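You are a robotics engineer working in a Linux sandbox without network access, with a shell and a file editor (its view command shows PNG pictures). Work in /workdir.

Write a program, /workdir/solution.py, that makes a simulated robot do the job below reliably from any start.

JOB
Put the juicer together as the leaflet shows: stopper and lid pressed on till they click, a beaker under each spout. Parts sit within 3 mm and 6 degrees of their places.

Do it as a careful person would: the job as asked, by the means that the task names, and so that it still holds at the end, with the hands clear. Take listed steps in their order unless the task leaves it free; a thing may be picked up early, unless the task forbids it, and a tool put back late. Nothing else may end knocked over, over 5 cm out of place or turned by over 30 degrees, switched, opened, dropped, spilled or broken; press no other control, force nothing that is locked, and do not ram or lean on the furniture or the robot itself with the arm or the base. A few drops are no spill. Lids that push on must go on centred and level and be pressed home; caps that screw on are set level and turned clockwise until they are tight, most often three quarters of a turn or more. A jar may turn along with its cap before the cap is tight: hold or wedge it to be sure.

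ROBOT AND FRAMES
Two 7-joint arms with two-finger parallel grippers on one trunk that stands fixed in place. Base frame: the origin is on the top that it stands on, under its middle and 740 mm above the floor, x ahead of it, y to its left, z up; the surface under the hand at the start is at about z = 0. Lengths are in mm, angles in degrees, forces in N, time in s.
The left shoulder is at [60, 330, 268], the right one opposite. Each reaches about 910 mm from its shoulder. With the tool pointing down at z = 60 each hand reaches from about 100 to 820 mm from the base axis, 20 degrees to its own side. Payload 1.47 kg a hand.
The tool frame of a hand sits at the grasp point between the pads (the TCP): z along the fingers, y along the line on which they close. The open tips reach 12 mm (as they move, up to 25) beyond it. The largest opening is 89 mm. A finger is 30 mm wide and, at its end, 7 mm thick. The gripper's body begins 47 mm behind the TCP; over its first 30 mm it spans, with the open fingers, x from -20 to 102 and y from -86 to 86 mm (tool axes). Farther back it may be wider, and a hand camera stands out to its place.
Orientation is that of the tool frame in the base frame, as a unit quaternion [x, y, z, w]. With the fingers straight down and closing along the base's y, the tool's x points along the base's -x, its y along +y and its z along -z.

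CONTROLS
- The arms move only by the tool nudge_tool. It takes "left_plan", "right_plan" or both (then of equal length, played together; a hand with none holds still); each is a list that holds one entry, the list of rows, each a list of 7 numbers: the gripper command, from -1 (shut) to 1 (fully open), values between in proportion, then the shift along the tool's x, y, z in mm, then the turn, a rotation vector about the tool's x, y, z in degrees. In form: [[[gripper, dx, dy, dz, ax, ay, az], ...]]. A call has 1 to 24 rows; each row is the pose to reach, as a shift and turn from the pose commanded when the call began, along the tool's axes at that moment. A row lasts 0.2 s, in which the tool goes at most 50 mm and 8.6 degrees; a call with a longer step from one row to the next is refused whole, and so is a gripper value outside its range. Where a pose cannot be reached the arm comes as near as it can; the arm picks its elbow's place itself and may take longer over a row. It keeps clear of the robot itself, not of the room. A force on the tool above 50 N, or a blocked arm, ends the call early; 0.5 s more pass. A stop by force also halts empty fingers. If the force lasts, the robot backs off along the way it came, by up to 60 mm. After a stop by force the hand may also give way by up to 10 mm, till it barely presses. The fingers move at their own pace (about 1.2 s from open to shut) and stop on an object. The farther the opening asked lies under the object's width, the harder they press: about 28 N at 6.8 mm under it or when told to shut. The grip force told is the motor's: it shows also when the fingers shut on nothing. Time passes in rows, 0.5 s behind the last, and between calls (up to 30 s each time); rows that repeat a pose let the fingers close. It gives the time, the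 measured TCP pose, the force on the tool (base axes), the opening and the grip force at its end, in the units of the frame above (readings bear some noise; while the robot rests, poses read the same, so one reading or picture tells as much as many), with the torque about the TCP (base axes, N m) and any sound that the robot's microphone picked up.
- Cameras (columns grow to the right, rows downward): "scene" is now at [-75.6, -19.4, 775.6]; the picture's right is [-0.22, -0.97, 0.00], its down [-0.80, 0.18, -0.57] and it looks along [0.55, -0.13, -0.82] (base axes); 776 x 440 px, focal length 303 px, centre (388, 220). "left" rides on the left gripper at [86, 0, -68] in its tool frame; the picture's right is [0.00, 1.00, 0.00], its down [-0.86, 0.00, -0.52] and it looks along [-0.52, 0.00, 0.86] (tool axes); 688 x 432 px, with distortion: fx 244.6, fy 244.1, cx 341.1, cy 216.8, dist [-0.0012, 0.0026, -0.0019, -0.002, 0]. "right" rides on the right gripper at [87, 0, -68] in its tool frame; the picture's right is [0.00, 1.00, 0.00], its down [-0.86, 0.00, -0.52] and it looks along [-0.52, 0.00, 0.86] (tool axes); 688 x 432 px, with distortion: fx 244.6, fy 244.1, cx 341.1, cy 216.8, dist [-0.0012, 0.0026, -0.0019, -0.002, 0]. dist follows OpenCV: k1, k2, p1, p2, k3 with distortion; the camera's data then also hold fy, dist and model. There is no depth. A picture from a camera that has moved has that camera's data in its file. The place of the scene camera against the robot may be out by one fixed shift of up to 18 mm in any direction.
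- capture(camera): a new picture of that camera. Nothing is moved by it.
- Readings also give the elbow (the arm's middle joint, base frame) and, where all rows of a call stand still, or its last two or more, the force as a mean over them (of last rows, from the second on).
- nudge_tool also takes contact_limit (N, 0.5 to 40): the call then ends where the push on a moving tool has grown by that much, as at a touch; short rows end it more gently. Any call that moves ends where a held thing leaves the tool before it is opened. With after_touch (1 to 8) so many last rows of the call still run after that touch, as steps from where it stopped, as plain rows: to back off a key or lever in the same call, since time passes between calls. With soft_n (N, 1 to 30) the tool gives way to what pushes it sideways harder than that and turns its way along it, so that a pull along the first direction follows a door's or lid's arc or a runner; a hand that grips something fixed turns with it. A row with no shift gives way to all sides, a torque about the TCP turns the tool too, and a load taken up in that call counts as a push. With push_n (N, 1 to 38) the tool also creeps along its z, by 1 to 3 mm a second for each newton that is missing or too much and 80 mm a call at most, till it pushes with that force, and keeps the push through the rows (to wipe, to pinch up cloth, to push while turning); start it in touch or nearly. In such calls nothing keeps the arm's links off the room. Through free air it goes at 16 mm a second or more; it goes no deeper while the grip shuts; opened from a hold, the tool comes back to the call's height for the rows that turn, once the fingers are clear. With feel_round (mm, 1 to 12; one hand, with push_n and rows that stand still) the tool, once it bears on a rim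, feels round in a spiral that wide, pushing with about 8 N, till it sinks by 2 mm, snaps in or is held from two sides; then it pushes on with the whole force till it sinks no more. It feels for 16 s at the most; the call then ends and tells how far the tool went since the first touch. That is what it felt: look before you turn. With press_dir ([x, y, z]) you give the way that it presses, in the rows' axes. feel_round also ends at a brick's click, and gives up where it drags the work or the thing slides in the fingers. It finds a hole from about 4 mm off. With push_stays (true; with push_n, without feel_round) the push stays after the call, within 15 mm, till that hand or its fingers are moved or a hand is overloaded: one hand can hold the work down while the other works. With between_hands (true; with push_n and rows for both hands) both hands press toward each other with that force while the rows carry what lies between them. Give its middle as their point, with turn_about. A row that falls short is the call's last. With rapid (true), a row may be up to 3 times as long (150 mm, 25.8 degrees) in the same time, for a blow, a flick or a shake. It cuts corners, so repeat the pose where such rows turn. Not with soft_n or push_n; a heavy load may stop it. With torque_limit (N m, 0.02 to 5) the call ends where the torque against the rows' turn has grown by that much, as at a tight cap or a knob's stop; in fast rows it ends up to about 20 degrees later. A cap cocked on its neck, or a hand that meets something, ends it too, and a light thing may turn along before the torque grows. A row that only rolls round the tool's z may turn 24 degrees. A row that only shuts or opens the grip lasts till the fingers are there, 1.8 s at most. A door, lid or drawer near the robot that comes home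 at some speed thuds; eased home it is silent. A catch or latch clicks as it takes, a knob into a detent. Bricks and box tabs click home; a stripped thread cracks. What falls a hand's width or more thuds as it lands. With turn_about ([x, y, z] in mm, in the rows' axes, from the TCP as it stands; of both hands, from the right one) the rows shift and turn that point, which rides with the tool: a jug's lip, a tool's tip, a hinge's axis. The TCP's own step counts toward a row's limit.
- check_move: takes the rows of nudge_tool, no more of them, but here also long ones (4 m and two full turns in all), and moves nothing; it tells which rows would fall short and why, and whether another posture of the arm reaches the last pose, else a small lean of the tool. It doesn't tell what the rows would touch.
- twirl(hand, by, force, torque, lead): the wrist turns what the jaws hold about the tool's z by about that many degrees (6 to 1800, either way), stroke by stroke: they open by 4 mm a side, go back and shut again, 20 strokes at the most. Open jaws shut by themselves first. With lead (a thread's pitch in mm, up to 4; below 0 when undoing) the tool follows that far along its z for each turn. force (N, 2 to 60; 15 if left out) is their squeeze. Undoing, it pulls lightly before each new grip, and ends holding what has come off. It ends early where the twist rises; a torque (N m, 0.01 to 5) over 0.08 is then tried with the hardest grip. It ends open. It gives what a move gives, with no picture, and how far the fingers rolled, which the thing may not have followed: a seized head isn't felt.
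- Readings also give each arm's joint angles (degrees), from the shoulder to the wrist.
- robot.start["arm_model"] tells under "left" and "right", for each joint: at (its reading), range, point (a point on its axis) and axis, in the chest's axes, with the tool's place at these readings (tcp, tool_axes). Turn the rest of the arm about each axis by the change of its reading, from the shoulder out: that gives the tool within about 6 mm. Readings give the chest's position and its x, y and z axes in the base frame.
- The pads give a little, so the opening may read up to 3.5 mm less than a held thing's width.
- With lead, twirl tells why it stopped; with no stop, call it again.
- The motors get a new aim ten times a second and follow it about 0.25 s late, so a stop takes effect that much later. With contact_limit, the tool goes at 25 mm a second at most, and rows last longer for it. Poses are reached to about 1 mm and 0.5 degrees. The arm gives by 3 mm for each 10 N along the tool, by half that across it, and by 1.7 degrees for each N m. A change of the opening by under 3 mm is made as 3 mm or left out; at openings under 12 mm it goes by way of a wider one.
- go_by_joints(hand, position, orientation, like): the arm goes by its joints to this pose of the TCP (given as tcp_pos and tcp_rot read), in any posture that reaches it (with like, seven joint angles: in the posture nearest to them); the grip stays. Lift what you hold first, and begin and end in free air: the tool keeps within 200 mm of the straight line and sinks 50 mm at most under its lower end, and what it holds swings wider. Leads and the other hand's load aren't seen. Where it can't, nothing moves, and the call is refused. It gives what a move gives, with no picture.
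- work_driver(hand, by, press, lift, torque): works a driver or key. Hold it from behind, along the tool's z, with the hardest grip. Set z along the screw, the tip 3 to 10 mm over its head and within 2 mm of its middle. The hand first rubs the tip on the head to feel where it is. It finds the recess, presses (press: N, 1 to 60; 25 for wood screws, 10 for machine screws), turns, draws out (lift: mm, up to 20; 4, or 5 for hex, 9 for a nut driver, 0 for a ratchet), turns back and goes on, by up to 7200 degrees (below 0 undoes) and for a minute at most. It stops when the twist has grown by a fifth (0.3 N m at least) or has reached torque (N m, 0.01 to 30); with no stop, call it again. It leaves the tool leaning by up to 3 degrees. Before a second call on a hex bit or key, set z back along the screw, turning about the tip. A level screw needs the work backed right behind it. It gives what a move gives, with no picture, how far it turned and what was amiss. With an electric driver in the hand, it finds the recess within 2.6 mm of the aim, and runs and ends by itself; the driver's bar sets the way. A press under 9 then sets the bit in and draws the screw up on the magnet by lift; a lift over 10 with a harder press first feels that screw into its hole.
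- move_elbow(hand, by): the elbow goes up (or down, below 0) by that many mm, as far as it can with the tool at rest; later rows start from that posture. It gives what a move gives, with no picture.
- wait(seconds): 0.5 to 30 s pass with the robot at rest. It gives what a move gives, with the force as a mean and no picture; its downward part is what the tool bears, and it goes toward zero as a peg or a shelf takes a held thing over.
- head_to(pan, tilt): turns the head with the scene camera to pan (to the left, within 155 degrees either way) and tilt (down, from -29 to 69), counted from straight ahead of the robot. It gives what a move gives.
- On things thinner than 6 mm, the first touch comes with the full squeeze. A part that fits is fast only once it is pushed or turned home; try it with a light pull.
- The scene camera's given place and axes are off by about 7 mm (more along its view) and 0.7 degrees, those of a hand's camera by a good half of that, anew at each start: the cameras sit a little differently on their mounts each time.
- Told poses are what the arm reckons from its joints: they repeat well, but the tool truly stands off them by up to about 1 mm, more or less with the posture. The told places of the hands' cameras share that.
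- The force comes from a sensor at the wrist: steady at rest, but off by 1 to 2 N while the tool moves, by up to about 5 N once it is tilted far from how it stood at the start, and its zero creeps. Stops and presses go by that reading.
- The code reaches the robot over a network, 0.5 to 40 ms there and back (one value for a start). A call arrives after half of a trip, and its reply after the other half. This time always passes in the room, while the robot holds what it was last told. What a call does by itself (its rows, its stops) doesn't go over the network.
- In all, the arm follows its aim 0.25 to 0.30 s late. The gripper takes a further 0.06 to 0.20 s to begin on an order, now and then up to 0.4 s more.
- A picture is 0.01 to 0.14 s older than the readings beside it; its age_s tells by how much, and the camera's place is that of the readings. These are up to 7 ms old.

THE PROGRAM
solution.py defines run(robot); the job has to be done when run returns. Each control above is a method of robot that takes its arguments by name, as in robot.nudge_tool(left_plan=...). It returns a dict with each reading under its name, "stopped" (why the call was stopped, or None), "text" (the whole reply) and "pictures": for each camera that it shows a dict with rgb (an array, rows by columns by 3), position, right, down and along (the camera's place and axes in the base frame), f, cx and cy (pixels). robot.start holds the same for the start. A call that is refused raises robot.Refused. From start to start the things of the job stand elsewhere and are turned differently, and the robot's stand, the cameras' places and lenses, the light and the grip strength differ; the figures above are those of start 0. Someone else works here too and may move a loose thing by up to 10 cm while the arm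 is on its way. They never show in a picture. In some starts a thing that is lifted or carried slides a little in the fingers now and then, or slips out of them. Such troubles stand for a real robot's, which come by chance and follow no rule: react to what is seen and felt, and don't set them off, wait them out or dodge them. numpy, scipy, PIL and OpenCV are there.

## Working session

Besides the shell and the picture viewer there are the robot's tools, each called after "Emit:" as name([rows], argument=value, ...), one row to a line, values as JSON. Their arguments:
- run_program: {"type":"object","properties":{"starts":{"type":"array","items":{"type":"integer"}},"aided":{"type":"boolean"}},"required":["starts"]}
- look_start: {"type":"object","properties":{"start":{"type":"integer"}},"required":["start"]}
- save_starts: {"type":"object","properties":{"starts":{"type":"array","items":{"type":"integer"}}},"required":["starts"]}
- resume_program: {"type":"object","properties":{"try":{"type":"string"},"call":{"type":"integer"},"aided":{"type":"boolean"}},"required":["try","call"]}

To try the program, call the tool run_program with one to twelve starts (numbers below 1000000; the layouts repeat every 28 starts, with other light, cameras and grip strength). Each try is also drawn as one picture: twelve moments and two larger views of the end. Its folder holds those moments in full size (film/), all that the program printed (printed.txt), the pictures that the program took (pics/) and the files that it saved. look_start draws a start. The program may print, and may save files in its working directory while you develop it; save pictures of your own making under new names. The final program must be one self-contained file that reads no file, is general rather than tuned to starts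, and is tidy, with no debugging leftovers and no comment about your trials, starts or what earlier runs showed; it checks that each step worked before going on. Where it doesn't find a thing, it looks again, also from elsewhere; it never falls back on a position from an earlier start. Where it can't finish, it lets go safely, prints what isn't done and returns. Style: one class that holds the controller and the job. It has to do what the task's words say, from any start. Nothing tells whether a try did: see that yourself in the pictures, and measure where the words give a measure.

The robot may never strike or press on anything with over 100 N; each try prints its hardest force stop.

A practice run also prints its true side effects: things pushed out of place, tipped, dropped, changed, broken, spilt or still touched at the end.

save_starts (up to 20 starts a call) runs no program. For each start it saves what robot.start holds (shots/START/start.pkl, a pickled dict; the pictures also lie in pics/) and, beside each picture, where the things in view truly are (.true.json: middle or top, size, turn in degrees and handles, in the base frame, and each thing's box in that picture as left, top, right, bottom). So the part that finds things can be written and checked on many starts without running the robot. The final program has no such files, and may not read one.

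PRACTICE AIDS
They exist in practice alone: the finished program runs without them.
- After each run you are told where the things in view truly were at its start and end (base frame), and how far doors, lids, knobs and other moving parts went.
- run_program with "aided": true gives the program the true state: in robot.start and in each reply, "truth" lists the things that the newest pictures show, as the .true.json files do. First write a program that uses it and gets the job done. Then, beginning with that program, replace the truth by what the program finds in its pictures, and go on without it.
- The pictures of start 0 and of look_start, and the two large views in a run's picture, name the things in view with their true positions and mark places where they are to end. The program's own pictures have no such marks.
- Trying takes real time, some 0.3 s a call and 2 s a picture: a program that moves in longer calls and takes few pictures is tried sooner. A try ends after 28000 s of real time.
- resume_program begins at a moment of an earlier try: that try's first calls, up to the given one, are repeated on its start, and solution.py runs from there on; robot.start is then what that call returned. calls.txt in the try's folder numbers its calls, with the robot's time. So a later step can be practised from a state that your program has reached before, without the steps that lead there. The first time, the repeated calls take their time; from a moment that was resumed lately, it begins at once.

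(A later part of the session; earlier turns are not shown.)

Emit:
run_program(starts=[315,308,303,307,310,316,292,293,294,295,296,297])

```text
start 315: the program ran to its end; ended at 893 s after 539 calls; force stops 0; side effects: none; picture: runs/034_start315/film.png
truly, at the start (base frame, mm): juicer base middle [195.0, -492.0, 99.0], turned 126.0 degrees; juicer bowl middle [209.0, -785.0, 31.0], turned 120.0 degrees; wiper cage middle [252.0, -293.0, 36.0], turned 162.0 degrees; strainer middle [417.0, -345.0, 43.0], turned 143.0 degrees; auger middle [187.0, -104.0, 49.0], turned -75.0 degrees; pusher middle [375.0, -106.0, 39.0], turned -13.0 degrees; beaker middle [477.0, -146.0, 50.0], turned -162.0 degrees; beaker middle [301.0, -1025.0, 50.0], turned 89.0 degrees; spout stopper middle [453.0, -518.0, 13.0], turned -142.0 degrees; juicer lid middle [467.0, -834.0, 58.0], turned -112.0 degrees; empty carrot pouch middle [293.0, -30.0, 60.0], turned 0.0 degrees; empty kale pouch middle [293.0, 55.0, 60.0], turned 0.0 degrees; empty kale pouch middle [428.0, -30.0, 60.0], turned 0.0 degrees; empty carrot pouch middle [428.0, 55.0, 60.0], turned 0.0 degrees
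truly, at the end (base frame, mm): juicer base middle [227.0, -470.0, 99.0], turned 126.0 degrees; juicer bowl middle [224.0, -470.0, 149.0], turned 126.0 degrees; auger middle [232.0, -468.0, 172.0], turned 156.0 degrees; pusher middle [252.0, -453.0, 269.0], turned -62.0 degrees; beaker middle [165.0, -376.0, 50.0], turned 5.0 degrees; beaker middle [297.0, -559.0, 50.0], turned -55.0 degrees; juicer lid middle [227.0, -471.0, 233.0], turned 126.0 degrees
strainer: the strainer did not come away
The juicer is put together.

start 308: the program ran to its end; ended at 821 s after 492 calls; force stops 0; side effects: none; picture: runs/034_start308/film.png
truly, at the start (base frame, mm): juicer base middle [522.0, -141.0, 99.0], turned 73.0 degrees; juicer bowl middle [226.0, -372.0, 31.0], turned 111.0 degrees; wiper cage middle [278.0, 41.0, 36.0], turned 115.0 degrees; strainer middle [456.0, 32.0, 43.0], turned -160.0 degrees; auger middle [265.0, 278.0, 49.0], turned -114.0 degrees; pusher middle [419.0, 176.0, 39.0], turned -171.0 degrees; beaker middle [415.0, 293.0, 50.0], turned -172.0 degrees; beaker middle [246.0, -569.0, 50.0], turned 116.0 degrees; spout stopper middle [370.0, -198.0, 13.0], turned 141.0 degrees; juicer lid middle [487.0, -452.0, 58.0], turned 139.0 degrees; stopper holder middle [483.0, -290.0, 8.0], turned -90.0 degrees; empty carrot pouch middle [293.0, 370.0, 60.0], turned 0.0 degrees; empty kale pouch middle [428.0, 370.0, 60.0], turned 0.0 degrees; leaflet middle [642.0, 200.0, 133.0], turned -90.0 degrees
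truly, at the end (base frame, mm): juicer base middle [533.0, -183.0, 99.0], turned 72.0 degrees; juicer bowl middle [532.0, -180.0, 149.0], turned 72.0 degrees; wiper cage middle [539.0, -185.0, 159.0], turned 77.0 degrees; strainer middle [539.0, -185.0, 166.0], turned -119.0 degrees; auger middle [538.0, -185.0, 172.0], turned -42.0 degrees; pusher middle [563.0, -193.0, 268.0], turned -38.0 degrees; beaker middle [573.0, -77.0, 50.0], turned 50.0 degrees; beaker middle [504.0, -291.0, 50.0], turned 53.0 degrees; spout stopper middle [566.0, -102.0, 161.0], turned -106.0 degrees; juicer lid middle [534.0, -183.0, 232.0], turned 73.0 degrees; small croquette middle [223.0, -792.0, 17.0], turned -90.0 degrees; blue bridge middle [240.0, 695.0, 5.0], turned -90.0 degrees; short divider middle [329.0, -860.0, 27.0], turned -90.0 degrees; chicken bite middle [223.0, -861.0, 20.0], turned -90.0 degrees; small croquette middle [143.0, -792.0, 17.0], turned -90.0 degrees; filling stand middle [357.0, 695.0, 71.0], turned -90.0 degrees
The juicer is put together.

start 303: the program ran to its end; ended at 623 s after 401 calls; force stops 0; side effects: none; picture: runs/034_start303/film.png
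truly, at the start (base frame, mm): juicer base middle [219.0, -80.0, 99.0], turned 158.0 degrees; juicer bowl middle [271.0, -322.0, 31.0], turned 157.0 degrees; wiper cage middle [91.0, 108.0, 36.0], turned -2.0 degrees; strainer middle [460.0, 115.0, 43.0], turned -112.0 degrees; auger middle [199.0, 278.0, 49.0], turned 98.0 degrees; pusher middle [336.0, 111.0, 39.0], turned -62.0 degrees; beaker middle [388.0, 280.0, 50.0], turned 152.0 degrees; beaker middle [288.0, -608.0, 50.0], turned 163.0 degrees; spout stopper middle [572.0, -241.0, 13.0], turned -140.0 degrees; juicer lid middle [599.0, -462.0, 58.0], turned 84.0 degrees; empty carrot pouch middle [293.0, 370.0, 60.0], turned 0.0 degrees; empty kale pouch middle [428.0, 370.0, 60.0], turned 0.0 degrees; leaflet middle [642.0, 200.0, 133.0], turned -90.0 degrees; stopper holder middle [483.0, -290.0, 8.0], turned -90.0 degrees
truly, at the end (base frame, mm): juicer base middle [219.0, -80.0, 99.0], turned 158.0 degrees; juicer bowl middle [216.0, -81.0, 149.0], turned 157.0 degrees; wiper cage middle [222.0, -76.0, 159.0], turned -23.0 degrees; strainer middle [221.0, -75.0, 166.0], turned 134.0 degrees; auger middle [221.0, -76.0, 172.0], turned -89.0 degrees; pusher middle [231.0, -51.0, 268.0], turned -161.0 degrees; beaker middle [118.0, -33.0, 50.0], turned -41.0 degrees; beaker middle [325.0, -120.0, 50.0], turned 111.0 degrees; spout stopper middle [142.0, -41.0, 161.0], turned -179.0 degrees; juicer lid middle [220.0, -80.0, 232.0], turned 158.0 degrees; small croquette middle [223.0, -792.0, 17.0], turned -90.0 degrees; short divider middle [329.0, -860.0, 27.0], turned -90.0 degrees; chicken bite middle [223.0, -861.0, 20.0], turned -90.0 degrees; small croquette middle [143.0, -792.0, 17.0],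 turned -90.0 degrees; filling stand middle [357.0, 695.0, 71.0], turned -90.0 degrees; long divider middle [377.0, -860.0, 27.0], turned -90.0 degrees
The juicer is put together.

start 307: the program ran to its end; ended at 838 s after 476 calls; force stops 0; side effects: none; picture: runs/034_start307/film.png
truly, at the start (base frame, mm): juicer base middle [562.0, -255.0, 99.0], turned -179.0 degrees; juicer bowl middle [259.0, -455.0, 31.0], turned 93.0 degrees; wiper cage middle [211.0, -80.0, 36.0], turned -98.0 degrees; strainer middle [413.0, -63.0, 43.0], turned -12.0 degrees; auger middle [299.0, 163.0, 49.0], turned -56.0 degrees; pusher middle [402.0, 143.0, 39.0], turned -133.0 degrees; beaker middle [492.0, 166.0, 50.0], turned -161.0 degrees; beaker middle [285.0, -636.0, 50.0], turned 155.0 degrees; spout stopper middle [240.0, -244.0, 13.0], turned -11.0 degrees; juicer lid middle [470.0, -534.0, 58.0], turned -16.0 degrees; empty kale pouch middle [428.0, 270.0, 60.0], turned 0.0 degrees; stopper holder middle [483.0, -390.0, 8.0], turned -90.0 degrees; empty carrot pouch middle [293.0, 270.0, 60.0], turned 0.0 degrees; leaflet middle [642.0, 100.0, 133.0], turned -90.0 degrees; empty carrot pouch middle [428.0, 355.0, 60.0], turned 0.0 degrees; empty kale pouch middle [293.0, 355.0, 60.0], turned 0.0 degrees
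truly, at the end (base frame, mm): juicer base middle [534.0, -223.0, 99.0], turned 179.0 degrees; juicer bowl middle [532.0, -225.0, 149.0], turned 178.0 degrees; wiper cage middle [535.0, -217.0, 159.0], turned 0.0 degrees; strainer middle [535.0, -216.0, 166.0], turned -179.0 degrees; auger middle [533.0, -218.0, 172.0], turned 119.0 degrees; pusher middle [534.0, -191.0, 269.0], turned 90.0 degrees; beaker middle [421.0, -215.0, 50.0], turned 111.0 degrees; spout stopper middle [447.0, -215.0, 161.0], turned -42.0 degrees; juicer lid middle [534.0, -223.0, 233.0], turned 179.0 degrees; small croquette middle [223.0, -892.0, 17.0], turned -90.0 degrees; blue bridge middle [240.0, 595.0, 5.0], turned -90.0 degrees; filling stand middle [357.0, 595.0, 71.0], turned -90.0 degrees; small croquette middle [143.0, -892.0, 17.0], turned -90.0 degrees
The juicer is put together.

start 310: the program ran to its end; ended at 888 s after 545 calls; force stops 0; side effects: none; picture: runs/034_start310/film.png
truly, at the start (base frame, mm): juicer base middle [189.0, -142.0, 99.0], turned -16.0 degrees; juicer bowl middle [226.0, -458.0, 31.0], turned 174.0 degrees; wiper cage middle [299.0, 34.0, 36.0], turned -85.0 degrees; strainer middle [432.0, 22.0, 43.0], turned 87.0 degrees; auger middle [168.0, 71.0, 49.0], turned 100.0 degrees; pusher middle [379.0, 134.0, 39.0], turned 87.0 degrees; beaker middle [600.0, -219.0, 50.0], turned -103.0 degrees; beaker middle [336.0, -706.0, 50.0], turned 156.0 degrees; spout stopper middle [351.0, -287.0, 13.0], turned -53.0 degrees; juicer lid middle [614.0, -460.0, 58.0], turned 26.0 degrees; leaflet middle [644.0, 125.0, 133.0], turned -90.0 degrees; stopper holder middle [483.0, -390.0, 8.0], turned -90.0 degrees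; empty kale pouch middle [428.0, 270.0, 60.0], turned 0.0 degrees; empty carrot pouch middle [293.0, 270.0, 60.0], turned 0.0 degrees; empty carrot pouch middle [428.0, 355.0, 60.0], turned 0.0 degrees
truly, at the end (base frame, mm): juicer base middle [227.0, -152.0, 99.0], turned -15.0 degrees; juicer bowl middle [230.0, -150.0, 149.0], turned -15.0 degrees; pusher middle [219.0, -181.0, 269.0], turned 161.0 degrees; beaker middle [336.0, -187.0, 50.0], turned 32.0 degrees; beaker middle [117.0, -126.0, 50.0], turned -178.0 degrees; spout stopper middle [309.0, -180.0, 161.0], turned 22.0 degrees; juicer lid middle [228.0, -151.0, 233.0], turned -16.0 degrees; small croquette middle [223.0, -892.0, 17.0], turned -90.0 degrees; blue bridge middle [240.0, 595.0, 5.0], turned -90.0 degrees; filling stand middle [357.0, 595.0, 71.0], turned -90.0 degrees; small croquette middle [143.0, -892.0, 17.0], turned -90.0 degrees
auger: the right arm did not get there: stopped (right hand): the held thing left the tool; the commanded pose is now the measured one
The juicer is put together.

start 316: the program ran to its end; ended at 730 s after 435 calls; force stops 0; side effects: none; picture: runs/034_start316/film.png
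truly, at the start (base frame, mm): juicer base middle [245.0, 143.0, 99.0], turned -29.0 degrees; juicer bowl middle [277.0, -90.0, 31.0], turned -9.0 degrees; wiper cage middle [241.0, 324.0, 36.0], turned -95.0 degrees; strainer middle [461.0, 335.0, 43.0], turned 78.0 degrees; auger middle [302.0, 465.0, 49.0], turned -20.0 degrees; beaker middle [436.0, 468.0, 50.0], turned -117.0 degrees; beaker middle [283.0, -283.0, 50.0], turned -67.0 degrees; spout stopper middle [444.0, -393.0, 13.0], turned 59.0 degrees; juicer lid middle [511.0, -230.0, 58.0], turned -42.0 degrees; empty kale pouch middle [428.0, 570.0, 60.0], turned 0.0 degrees; leaflet middle [639.0, 427.0, 133.0], turned -91.0 degrees; empty carrot pouch middle [428.0, 655.0, 60.0], turned 0.0 degrees; empty carrot pouch middle [293.0, 570.0, 60.0], turned 0.0 degrees; empty kale pouch middle [293.0, 655.0, 60.0], turned 0.0 degrees; stopper holder middle [483.0, -90.0, 8.0], turned -90.0 degrees
truly, at the end (base frame, mm): juicer base middle [285.0, 161.0, 99.0], turned -28.0 degrees; juicer bowl middle [288.0, 162.0, 149.0], turned -28.0 degrees; pusher middle [271.0, 133.0, 268.0], turned -79.0 degrees; beaker middle [383.0, 103.0, 50.0], turned -10.0 degrees; beaker middle [183.0, 208.0, 50.0], turned -82.0 degrees; spout stopper middle [359.0, 115.0, 161.0], turned 165.0 degrees; juicer lid middle [285.0, 161.0, 232.0], turned -28.0 degrees; empty kale pouch middle [293.0, 655.0, 60.0], turned 0.0 degrees; rice roll slice middle [223.0, -728.0, 16.0], turned -90.0 degrees; short divider middle [329.0, -660.0, 27.0], turned -90.0 degrees; chicken bite middle [223.0, -661.0, 20.0], turned -90.0 degrees; empty carrot pouch middle [293.0, 570.0, 60.0], turned 0.0 degrees; rice roll slice middle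 [143.0, -728.0, 16.0], turned -90.0 degrees; long divider middle [377.0, -660.0, 27.0], turned -90.0 degrees; chicken bite middle [143.0, -661.0, 20.0], turned -90.0 degrees; empty carrot pouch middle [428.0, 655.0, 60.0], turned 0.0 degrees
The juicer is put together.

start 292: the program ran to its end; ended at 582 s after 374 calls; force stops 0; side effects: none; picture: runs/034_start292/film.png
truly, at the start (base frame, mm): juicer base middle [363.0, 0.0, 99.0], turned -90.0 degrees; juicer bowl middle [291.0, -189.0, 31.0], turned -175.0 degrees; wiper cage middle [302.0, 151.0, 36.0], turned 175.0 degrees; strainer middle [458.0, 183.0, 43.0], turned -50.0 degrees; auger middle [100.0, 169.0, 49.0], turned -5.0 degrees; pusher middle [206.0, 384.0, 39.0], turned 145.0 degrees; beaker middle [303.0, 308.0, 50.0], turned 87.0 degrees; beaker middle [366.0, -384.0, 50.0], turned -47.0 degrees; spout stopper middle [329.0, -459.0, 13.0], turned 114.0 degrees; juicer lid middle [544.0, -333.0, 58.0], turned -73.0 degrees; stopper holder middle [483.0, -190.0, 8.0], turned -90.0 degrees; leaflet middle [642.0, 336.0, 133.0], turned -88.0 degrees; empty carrot pouch middle [293.0, 470.0, 60.0], turned 0.0 degrees; empty kale pouch middle [428.0, 470.0, 60.0], turned 0.0 degrees
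truly, at the end (base frame, mm): juicer base middle [363.0, 0.0, 99.0], turned -90.0 degrees; juicer bowl middle [366.0, -2.0, 149.0], turned -90.0 degrees; wiper cage middle [358.0, 0.0, 159.0], turned -90.0 degrees; strainer middle [358.0, 0.0, 166.0], turned 130.0 degrees; auger middle [359.0, 0.0, 172.0], turned -95.0 degrees; pusher middle [332.0, 0.0, 268.0], turned 172.0 degrees; beaker middle [358.0, 112.0, 50.0], turned -93.0 degrees; beaker middle [359.0, -113.0, 50.0], turned -17.0 degrees; spout stopper middle [358.0, -86.0, 161.0], turned 173.0 degrees; juicer lid middle [364.0, 1.0, 232.0], turned -90.0 degrees; short divider middle [329.0, -760.0, 27.0], turned -90.0 degrees; chicken bite middle [223.0, -761.0, 20.0], turned -90.0 degrees; small croquette middle [223.0, -692.0, 17.0], turned -90.0 degrees; long divider middle [377.0, -760.0, 27.0], turned -90.0 degrees; rice roll slice middle [223.0, -828.0, 16.0], turned -90.0 degrees; chicken bite middle [143.0, -761.0, 20.0], turned -90.0 degrees
The juicer is put together.

start 293: the program ran to its end; ended at 810 s after 471 calls; force stops 0; side effects: none; picture: runs/034_start293/film.png
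truly, at the start (base frame, mm): juicer base middle [395.0, -135.0, 99.0], turned 89.0 degrees; juicer bowl middle [119.0, -513.0, 31.0], turned -38.0 degrees; wiper cage middle [122.0, 22.0, 36.0], turned 78.0 degrees; strainer middle [321.0, 29.0, 43.0], turned 82.0 degrees; auger middle [295.0, 158.0, 49.0], turned -93.0 degrees; pusher middle [74.0, 218.0, 39.0], turned 81.0 degrees; beaker middle [391.0, 176.0, 50.0], turned -170.0 degrees; beaker middle [495.0, -614.0, 50.0], turned -7.0 degrees; spout stopper middle [291.0, -257.0, 13.0], turned 137.0 degrees; juicer lid middle [459.0, -481.0, 58.0], turned -77.0 degrees; stopper holder middle [433.0, -340.0, 8.0], turned -90.0 degrees; leaflet middle [560.0, 203.0, 133.0], turned -89.0 degrees; empty kale pouch middle [378.0, 320.0, 60.0], turned 0.0 degrees; empty carrot pouch middle [243.0, 320.0, 60.0], turned 0.0 degrees; empty carrot pouch middle [378.0, 405.0, 60.0], turned 0.0 degrees
truly, at the end (base frame, mm): juicer base middle [395.0, -135.0, 99.0], turned 89.0 degrees; juicer bowl middle [392.0, -133.0, 149.0], turned 89.0 degrees; wiper cage middle [401.0, -135.0, 159.0], turned 87.0 degrees; strainer middle [402.0, -135.0, 166.0], turned -144.0 degrees; auger middle [399.0, -134.0, 172.0], turned 175.0 degrees; pusher middle [74.0, 218.0, 39.0], turned 81.0 degrees; beaker middle [391.0, 176.0, 50.0], turned -170.0 degrees; beaker middle [495.0, -614.0, 50.0], turned -7.0 degrees; spout stopper middle [402.0, -48.0, 161.0], turned 41.0 degrees; juicer lid middle [162.0, -680.0, 53.0], turned 95.0 degrees; small croquette middle [173.0, -842.0, 17.0], turned -90.0 degrees; short divider middle [279.0, -910.0, 27.0], turned -90.0 degrees; long divider middle [327.0, -910.0, 27.0], turned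 -90.0 degrees; chicken bite middle [173.0, -911.0, 20.0], turned -90.0 degrees; small croquette middle [93.0, -842.0, 17.0], turned -90.0 degrees
auger: the auger did not come away
lid: the right arm did not get there: stopped (right hand): the held thing left the tool; the commanded pose is now the measured one
lid: the lid is not to be seen
lid: the lid is not to be seen
lid: the lid is not to be seen
lid: the lid is not to be seen
lid: the lid is not to be seen
lid: the lid is not to be seen
lid: the lid is not to be seen
lid: the lid is not to be seen
lid: the lid is not to be seen
lid: the lid is not to be seen
lid: the lid is not to be seen
ABORT too many troubles

start 294: the program ran to its end; ended at 522 s after 321 calls; force stops 0; side effects: none; picture: runs/034_start294/film.png
truly, at the start (base frame, mm): juicer base middle [289.0, -292.0, 99.0], turned 167.0 degrees; juicer bowl middle [297.0, -518.0, 31.0], turned 8.0 degrees; wiper cage middle [93.0, -179.0, 36.0], turned -140.0 degrees; strainer middle [489.0, -313.0, 43.0], turned -33.0 degrees; auger middle [170.0, 87.0, 49.0], turned -4.0 degrees; pusher middle [292.0, 43.0, 39.0], turned 55.0 degrees; beaker middle [400.0, -59.0, 50.0], turned -27.0 degrees; beaker middle [338.0, -796.0, 50.0], turned 87.0 degrees; spout stopper middle [654.0, -387.0, 13.0], turned 153.0 degrees; juicer lid middle [540.0, -712.0, 58.0], turned -158.0 degrees; small croquette middle [222.0, -992.0, 17.0], turned -90.0 degrees; small croquette middle [142.0, -992.0, 17.0], turned -90.0 degrees; empty carrot pouch middle [293.0, 170.0, 60.0], turned 0.0 degrees; empty kale pouch middle [428.0, 170.0, 60.0], turned 0.0 degrees
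truly, at the end (base frame, mm): juicer base middle [289.0, -292.0, 99.0], turned 167.0 degrees; juicer bowl middle [286.0, -294.0, 149.0], turned 166.0 degrees; wiper cage middle [93.0, -179.0, 36.0], turned -140.0 degrees; strainer middle [489.0, -313.0, 43.0], turned -33.0 degrees; auger middle [170.0, 87.0, 49.0], turned -4.0 degrees; pusher middle [292.0, 43.0, 39.0], turned 55.0 degrees; beaker middle [400.0, -59.0, 50.0], turned -27.0 degrees; beaker middle [338.0, -796.0, 50.0], turned 87.0 degrees; spout stopper middle [205.0, -266.0, 162.0], turned -121.0 degrees; juicer lid middle [540.0, -712.0, 58.0], turned -158.0 degrees
stopper: no hand reaches the stopper to press it
stopper: no hand reaches the stopper to press it
stopper: no hand reaches the stopper to press it
stopper: no hand reaches the stopper to press it
stopper: no hand reaches the stopper to press it
stopper: no hand reaches the stopper to press it
stopper: no hand reaches the stopper to press it
stopper: no hand reaches the stopper to press it
stopper: no hand reaches the stopper to press it
stopper: no hand reaches the stopper to press it
stopper: no hand reaches the stopper to press it
stopper: no hand reaches the stopper to press it
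stopper: no hand reaches the stopper to press it
ABORT too many troubles

start 295: the program ran to its end; ended at 515 s after 230 calls; force stops 0; side effects: none; picture: runs/034_start295/film.png
truly, at the start (base frame, mm): juicer base middle [217.0, -111.0, 99.0], turned 131.0 degrees; juicer bowl middle [191.0, -489.0, 31.0], turned -85.0 degrees; wiper cage middle [219.0, 70.0, 36.0], turned -90.0 degrees; strainer middle [441.0, 168.0, 43.0], turned 46.0 degrees; auger middle [194.0, 237.0, 49.0], turned -13.0 degrees; pusher middle [336.0, 300.0, 39.0], turned -108.0 degrees; beaker middle [418.0, 12.0, 50.0], turned 94.0 degrees; beaker middle [370.0, -593.0, 50.0], turned -54.0 degrees; spout stopper middle [591.0, -120.0, 13.0], turned -165.0 degrees; juicer lid middle [471.0, -452.0, 58.0], turned 171.0 degrees; stopper holder middle [483.0, -290.0, 8.0], turned -90.0 degrees; leaflet middle [645.0, 229.0, 133.0], turned -92.0 degrees; empty kale pouch middle [428.0, 370.0, 60.0], turned 0.0 degrees; empty carrot pouch middle [293.0, 370.0, 60.0], turned 0.0 degrees
truly, at the end (base frame, mm): juicer base middle [217.0, -111.0, 99.0], turned 131.0 degrees; juicer bowl middle [393.0, 19.0, 67.0], turned 114.0 degrees; wiper cage middle [219.0, 70.0, 36.0], turned -90.0 degrees; strainer middle [441.0, 168.0, 43.0], turned 46.0 degrees; auger middle [194.0, 237.0, 49.0], turned -13.0 degrees; pusher middle [336.0, 300.0, 39.0], turned -108.0 degrees; beaker middle [450.0, 35.0, 50.0], turned 110.0 degrees; beaker middle [370.0, -593.0, 50.0], turned -54.0 degrees; spout stopper middle [591.0, -120.0, 13.0], turned -165.0 degrees; juicer lid middle [471.0, -452.0, 58.0], turned 171.0 degrees; small croquette middle [223.0, -792.0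, 17.0], turned -90.0 degrees; short divider middle [329.0, -860.0, 27.0], turned -90.0 degrees; chicken bite middle [223.0, -861.0, 20.0], turned -90.0 degrees; small croquette middle [143.0, -792.0, 17.0], turned -90.0 degrees; long divider middle [377.0, -860.0, 27.0], turned -90.0 degrees; chicken bite middle [143.0, -861.0, 20.0], turned -90.0 degrees
bowl: the bowl slipped out of the fingers
bowl: the bowl is not to be seen
bowl: the bowl is not to be seen
bowl: the bowl is not to be seen
bowl: the bowl is not to be seen
bowl: the bowl is not to be seen
bowl: the bowl is not to be seen
bowl: the bowl is not to be seen
bowl: the bowl is not to be seen
bowl: the bowl is not to be seen
bowl: the bowl is not to be seen
bowl: the bowl is not to be seen
bowl: the bowl is not to be seen
ABORT too many troubles

start 296: the program ran to its end; ended at 571 s after 376 calls; force stops 0; side effects: none; picture: runs/034_start296/film.png
truly, at the start (base frame, mm): juicer base middle [420.0, -160.0, 99.0], turned 87.0 degrees; juicer bowl middle [308.0, -387.0, 31.0], turned 72.0 degrees; wiper cage middle [167.0, -147.0, 36.0], turned -2.0 degrees; strainer middle [318.0, 22.0, 43.0], turned 84.0 degrees; auger middle [449.0, 39.0, 49.0], turned -143.0 degrees; pusher middle [331.0, 124.0, 39.0], turned 179.0 degrees; beaker middle [167.0, 148.0, 50.0], turned 50.0 degrees; beaker middle [311.0, -712.0, 50.0], turned -98.0 degrees; spout stopper middle [654.0, -246.0, 13.0], turned 69.0 degrees; juicer lid middle [532.0, -524.0, 58.0], turned -66.0 degrees; stopper holder middle [483.0, -390.0, 8.0], turned -90.0 degrees; empty kale pouch middle [428.0, 270.0, 60.0], turned 0.0 degrees; leaflet middle [641.0, 140.0, 133.0], turned -92.0 degrees; empty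 carrot pouch middle [293.0, 270.0, 60.0], turned 0.0 degrees; empty carrot pouch middle [428.0, 355.0, 60.0], turned 0.0 degrees; empty kale pouch middle [293.0, 355.0, 60.0], turned 0.0 degrees
truly, at the end (base frame, mm): juicer base middle [420.0, -160.0, 99.0], turned 87.0 degrees; juicer bowl middle [418.0, -158.0, 149.0], turned 86.0 degrees; wiper cage middle [426.0, -160.0, 159.0], turned -95.0 degrees; strainer middle [427.0, -160.0, 166.0], turned -86.0 degrees; auger middle [425.0, -159.0, 172.0], turned -54.0 degrees; pusher middle [452.0, -162.0, 269.0], turned -39.0 degrees; beaker middle [431.0, -48.0, 50.0], turned -103.0 degrees; beaker middle [417.0, -273.0, 50.0], turned 112.0 degrees; spout stopper middle [432.0, -74.0, 161.0], turned 5.0 degrees; juicer lid middle [420.0, -160.0, 233.0], turned 86.0 degrees; small croquette middle [223.0, -892.0, 17.0], turned -90.0 degrees; blue bridge middle [240.0, 595.0, 5.0], turned -90.0 degrees; filling stand middle [357.0, 595.0, 71.0], turned -90.0 degrees; small croquette middle [143.0, -892.0, 17.0], turned -90.0 degrees
The juicer is put together.

start 297: the program ran to its end; ended at 1161 s after 744 calls; force stops 0; side effects: none; picture: runs/034_start297/film.png
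truly, at the start (base frame, mm): juicer base middle [297.0, -311.0, 99.0], turned -71.0 degrees; juicer bowl middle [206.0, -591.0, 31.0], turned -142.0 degrees; wiper cage middle [192.0, -119.0, 36.0], turned -62.0 degrees; strainer middle [410.0, -77.0, 43.0], turned 91.0 degrees; auger middle [255.0, 70.0, 49.0], turned 22.0 degrees; pusher middle [378.0, 40.0, 39.0], turned 83.0 degrees; beaker middle [486.0, 76.0, 50.0], turned 173.0 degrees; beaker middle [444.0, -800.0, 50.0], turned 104.0 degrees; spout stopper middle [488.0, -377.0, 13.0], turned 138.0 degrees; juicer lid middle [449.0, -612.0, 58.0], turned 179.0 degrees; stopper holder middle [483.0, -490.0, 8.0], turned -90.0 degrees; leaflet middle [640.0, -24.0, 133.0], turned -91.0 degrees; empty kale pouch middle [428.0, 170.0, 60.0], turned 0.0 degrees; empty carrot pouch middle [293.0, 170.0, 60.0], turned 0.0 degrees; empty carrot pouch middle [428.0, 255.0, 60.0], turned 0.0 degrees
truly, at the end (base frame, mm): juicer base middle [297.0, -311.0, 99.0], turned -71.0 degrees; juicer bowl middle [300.0, -313.0, 149.0], turned -70.0 degrees; pusher middle [267.0, -323.0, 268.0], turned -107.0 degrees; beaker middle [253.0, -207.0, 50.0], turned -48.0 degrees; juicer lid middle [297.0, -311.0, 232.0], turned -70.0 degrees
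auger: the right arm did not get there: stopped (right hand): the held thing left the tool; the commanded pose is now the measured one
beaker: the beaker does not go into its place
The juicer is put together.
```

```bash
cd /workdir; for s in 294 293 295; do echo == $s; grep -n -B22 -A16 -m1 -E "TROUBLE (the right|no hand|the bowl)" runs/034_start$s/dbg.txt | cut -c1-200; done
```

```text
== 294
94-[157] carry stopper 6.2 turn 120 [ 0. -0. 26.] [ 0. -0. 26.]
95-[161] held stopper gap 21.7 steady 0.57 [ 0.2  0.1 -0.4 -0.  -0.1 -0. ]
96-[161] held stopper gap 21.7 SLID 0.64 [ 1.9  0.2 -0.2 -1.  11.7  5. ]
97-[161] held stopper gap 21.7 slid 0.64 [ 4.2  0.2  1.5 -0.8 11.5 -1.8]
98-[161] track base+ r [161] fit 0.55 w 944 [-0.2  0.9  0.   0.  -0.   0. ]
99-[161] track bowl r [161] fit 0.56 w 398 [-0.1  0.2  0.   0.  -0.  -0. ]
100-[161] carry stopper 4.6 turn 120 [ 0. -0. 26.] [ 0. -0. 26.]
101-[165] held stopper gap 21.7 steady 0.72 [-0.1 -0.   0.3 -0.   0.1  0. ]
102-[165] track base+ r [165] fit 0.45 w 775 [ 0.5 -1.4  0.   0.  -0.  -0. ]
103-[165] track bowl r [165] fit 0.58 w 454 [ 0.2 -0.1 -0.   0.   0.  -0.3]
104-[170] set stopper short [-0.1  0.5  7.1] [-2.1, -3.4, 1.4]
105-[171]   press 176.6 5.1
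106-[172]   press 173.4 1.0
107-[173]   press 173.0 2.7
108-[174]   press 171.4 8.9
109-[175]   press 171.1 14.9
110-[176]   press 170.9 21.8
111-[177]   press 170.8 25.9
112-[178]   press 170.4 34.0
113-[184] track base+ r [184] fit 0.57 w 794 [-1.1  0.3  0.  -0.  -0.  -0. ]
114-[184] track stopper r [184] fit 0.92 w 80 [-0.5  1.2  1.9  0.1  0.3 -0. ]
115-[184] sits stopper 1 [ 0.4 -1.3  1.9] tilt 0.3 turn 120.0
116:[184] TROUBLE no hand reaches the stopper to press it
117-[197] recognise stopper -0.88@[ 204.9 -271.    13. ]t0 -0.64@[ 171.7 -194.5   13. ]t0 -0.86@[ 231.2 -345.6   13. ]t0 -0.60@[  52.7 -220.1   13. ]t0 -0.00@[ 572.3 -373.8   10.9]t90 -0.84@[ -32.8 -3
118-[198] track base+ r [198] fit 0.76 w 1814 [ 0.4  1.   0.   0.  -0.  -0. ]
119-[198] track stopper r [198] fit 0.84 w 93 [ 0.2  0.  -0.  -0.  -0.1 -0. ]
120-[198] sits stopper 1 [-0.1 -2.2  1.6] tilt 1.3 turn 120.6
121-[198] TROUBLE no hand reaches the stopper to press it
122-[209] recognise stopper -0.88@[ 204.5 -271.5   13. ]t0 -0.62@[ 169.  -193.3   13. ]t0 -0.84@[ 218.7 -347.9   13. ]t0 -0.60@[  52.7 -219.8   13. ]t0 -0.00@[ 567.3 -378.    10.9]t90 -0.86@[ -21.6 -3
123-[210] track base+ r [210] fit 0.77 w 1815 [ 0.2 -0.3 -0.   0.   0.  -0. ]
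124-[210] track stopper r [210] fit 0.84 w 93 [-0.   0.2 -0.2 -0.  -0.1 -0. ]
125-[210] sits stopper 1 [-0.2 -1.9  1.5] tilt 0.7 turn 120.1
126-[210] TROUBLE no hand reaches the stopper to press it
127-[220] recognise stopper -0.88@[ 213.  -272.3   13. ]t0 -0.63@[ 160.  -199.1   13. ]t0 -0.85@[ 222.3 -350.5   13. ]t0 -0.61@[  52.8 -219.8   13. ]t0 -0.84@[ -29.3 -334.2   10.9]t90 -0.86@[ -32.8 -3
128-[221] track base+ r [221] fit 0.81 w 2083 [ 0.7 -0.8 -0.  -0.  -0.  -0. ]
129-[221] track stopper r [221] fit 0.83 w 94 [-0.1 -0.2 -0.  -0.1 -0.  -0. ]
130-[221] sits stopper 1 [-0.9 -0.5  1.8] tilt 1.4 turn 118.2
131-[221] TROUBLE no hand reaches the stopper to press it
132-[231] recognise stopper -0.88@[ 197.6 -260.1   13. ]t0 -0.64@[ 161.8 -198.6   13. ]t0 -0.88@[ 216.2 -328.9   13. ]t0 -0.60@[  52.2 -219.7   13. ]t0 -0.00@[ 492.2 -367.8   12.5]t180 -0.57@[ 419.8 -
== 293
130-[251] track base+ r [251] fit 0.75 w 2958 [-0.9 -1.   0.   0.   0.  -0. ]
131-[255] set auger short [-0.2  0.3  6.7] [0.4, 0.4, -1.4]
132-[259] held auger gap 17.6 steady 0.33 [-0.1  0.2  0.1  0.3 -0.   0. ]
133-[259] held auger gap 17.6 SLID 0.84 [ 0.1  0.1 -6.1 -0.4  0.7 -3.9]
134-[259] carry auger 0.0 turn 0 [ 0.  0. 37.] [ 0.  0. 37.]
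135-[263] held auger gap 17.6 steady 0.79 [-0.1  0.1  0.1  0.2  0.   0. ]
136-[263] track base+ r [263] fit 0.76 w 2941 [-0.3  0.3  0.   0.   0.   0. ]
137-[269] set auger short [-0.6  0.3  1.2] [0.1, 0.3, -1.5]
138-[274] track base+ r [274] fit 0.79 w 3167 [ 0.3 -0.5  0.   0.   0.  -0. ]
139-[274] track auger r [274] fit 0.64 w 340 [-0.8 -0.9  1.4 -0.8  0.5 -0. ]
140-[274] sits auger 1 [-1.1 -0.4  1.4] tilt 1.0 turn 0.0
141-[274] == done auger clock 420.3 real 909 cpu 89
142-[274]    base [ 400.7 -133.9] 89.24
143-[274] plan lid taking [ 0. 25.] setting [0.1 0.2]
144-[274]   -> right 0.2 lean 0 True
145-[277] track lid r [277] fit 0.62 w 1016 [-0.3 -0.3 -0.   0.  -0.   0.1]
146-[280] track lid r [280] fit 0.64 w 1047 [ 0.3  0.1  0.  -0.   0.   0.7]
147-[285] held lid gap 48.0 first 0.83 [ 0.5 -0.   0.8  0.4 -0.1 -1.4]
148-[289] held lid gap 48.0 steady 0.84 [-0.1 -0.2  0.4 -0.1  0.1  0.1]
149-[289] carry lid 0.0 turn 0 [ 0.  0. 48.] [ 0.  0. 48.]
150-[290] STOPPED go_by_joints stopped (right hand): the held thing left the tool; the commanded pose is now the measured one [ 427.  -487.9  307.5]
151-[290] heard thud
152:[290] TROUBLE the right arm did not get there: stopped (right hand): the held thing left the tool; the commanded pose is now the measured one
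153-[298] recognise lid 0.01@[ 460.9 -487.4   57.5]t0 0.93@[ 388.2 -123.7  235.7]t11
154-[298] plan lid taking [4.6 2.2] setting [4.7 0.2]
155-[298]   -> left 2.5 lean -15 True
156-[304] track lid l [304] fit 0.16 w 1017 [-2.4 -5.3  2.4 -0.7  0.1 -0.2]
157-[304] recognise lid
158-[312] recognise lid
159-[343] recognise holder 0.86@[ 434.1 -339.8    8. ]t0
160-[343] survey wall [695, 995] {'right': array([-0.5,  3.4, -3.7,  0. ,  0.1,  0.1]), 'left': array([-5.1,  1.3,  0.6,  0.1,  0.1, -0.2])}
161-[343]      beaker 0.87@[ 495.6 -613.9   50. ]t0 -0.0 next [0.2, 0.15, 0.19, 0.15]
162-[343]      beaker 0.77@[391.3 176.4  50. ]t0 -0.0 next [0.2, 0.15, 0.19, 0.15]
163-[343]      pusher 0.61@[ 74.7 218.   39. ]t0 -0.0 next [0.22, 0.21, 0.21]
164-[343]      leaflet [465. 202.] 1.6
165-[343]      leaflet [496. 646.] 0.0
166-[377] recognise holder 0.85@[ 434.  -339.5    8. ]t0
167-[377] survey wall [695, 995] {'right': array([-0.5,  3.4, -3.7,  0. ,  0.1,  0.1]), 'left': array([-5.1,  1.3,  0.5,  0.1,  0.1, -0.2])}
168-[377]      beaker 0.84@[ 495.6 -613.9   50. ]t0 -0.0 next [0.17, 0.18, 0.14, 0.13]
== 295
25-[47] carry bowl 2.1 turn 0 [ 0.  0. 38.] [ 0.  0. 38.]
26-[52] held bowl gap 4.0 steady 0.14 [ 0.   0.  -0.2  0.1  0.2  0.2]
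27-[52] held bowl gap 4.0 SLID 0.25 [ 1.   0.4 -6.2  0.5  3.2  1.3]
28-[52] held bowl gap 4.0 slid 0.26 [10.5 -0.1 -0.2 -1.9 22.4  4.6]
29-[52] track base r [52] fit 0.49 w 1429 [-0.7 -0.5 -0.   0.  -0.   0. ]
30-[54] held bowl gap 4.0 steady 0.16 [-0.1  0.1 -0.4  0.1  0.2  0.3]
31-[54] held bowl gap 4.0 SLID 0.25 [ 1.3  0.2 -5.2  1.4  2.9 -0.2]
32-[54] held bowl gap 4.0 SLID 0.31 [ 7.7 -0.5 14.3  1.1 31.3 -8.7]
33-[54] track base r [54] fit 0.54 w 1300 [-0.  -0.1 -0.   0.  -0.  -0. ]
34-[54] carry bowl 209.0 turn 0 [ 0.  0. 38.] [ 0.  0. 38.]
35-[54] carry bowl 8.5 turn 0 [ 0.  0. 38.] [ 0.  0. 38.]
36-[58] held bowl gap 4.0 steady 0.03 [ 0.1 -0.2  0.1  0.   0.   0.1]
37-[58] held bowl gap 4.0 SLID 0.12 [ 1.2 -0.1  1.3  2.7  5.1  2.4]
38-[58] held bowl gap 4.0 slid 0.17 [  2.4  -0.5   4.1  -0.6 -42.9  -5. ]
39-[58] track base r [58] fit 0.14 w 928 [ 0.  -0.5  0.   0.  -0.   0.3]
40-[58] juicer hunted False [114.3 -46.5  -0.   -0.   -0.  -12.1]
41-[60] held bowl gap 3.6 steady 0.01 [ 0.1  0.1  0.3  0.1  0.1 -0. ]
42-[60] held bowl gap 3.6 SLID 0.11 [-2.1 -0.1  9.   0.5  0.8  2.4]
43-[60] held bowl gap 3.6 slid 0.16 [ -6.5  -0.7  -7.9   1.2 -30.9  -5.4]
44-[60] track base r [60] fit 0.12 w 1017 [ 0.4 -0.3  0.   0.  -0.   0.2]
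45-[60] juicer hunted False [ 0.4 -0.1  0.  -0.  -0.   0.7]
46-[61] STOPPED nudge_tool stopped in row 1 (right hand): the held thing left the tool; the commanded pose is now the measured one [194.3 -56.4 264. ]
47:[62] TROUBLE the bowl slipped out of the fingers
48-[74] recognise bowl 0.02@[398.6 103.9  31. ]t0 0.05@[-9.   5.7 31. ]t0
49-[102] recognise holder
50-[102] survey wall [745, 995] {'right': array([-0.3,  5. , -1.7, -0.5, -0.6,  0.5]), 'left': array([ 2.7,  3.7, -7. , -0.2, -0.5, -0.4])}
51-[102]      base 0.84@[ 219.7 -109.    99. ]t0 130.7 next []
52-[102]      stopper 0.93@[ 590.3 -121.    13. ]t0 0.0 next []
53-[102]      strainer 0.83@[441.4 167.5  42.5]t0 0.0 next []
54-[102]      beaker 0.81@[ 368.3 -593.3   50. ]t0 0.0 next [0.31, 0.34, 0.48, 0.35]
55-[102]      auger 0.76@[193.6 236.6  49. ]t0 0.0 next [0.13, 0.1]
56-[102]      cage 0.72@[218.1  69.7  35.5]t0 90.0 next [0.08, 0.1, 0.1]
57-[102]      pusher 0.70@[336.2 299.3  39. ]t0 -0.0 next [0.16, 0.29, 0.2]
58-[102]      beaker 0.66@[450.   34.1  50. ]t0 0.0 next [0.31, 0.34, 0.48, 0.35]
59-[102]      lid 0.64@[ 470.5 -447.1   57.5]t0 171.2 next [0.17, 0.18]
60-[102]      leaflet [549.1 230.5] -1.8
61-[102]      leaflet [544.5 692.5] 0.4
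62-[136] recognise holder 0.13@[251.  71.   8.]t0
63-[136] survey wall [745, 995] {'right': array([-0.3,  5. , -1.8, -0.5, -0.6,  0.5]), 'left': array([ 2.8,  3.8, -6.8, -0.1, -0.5, -0.4])}
```

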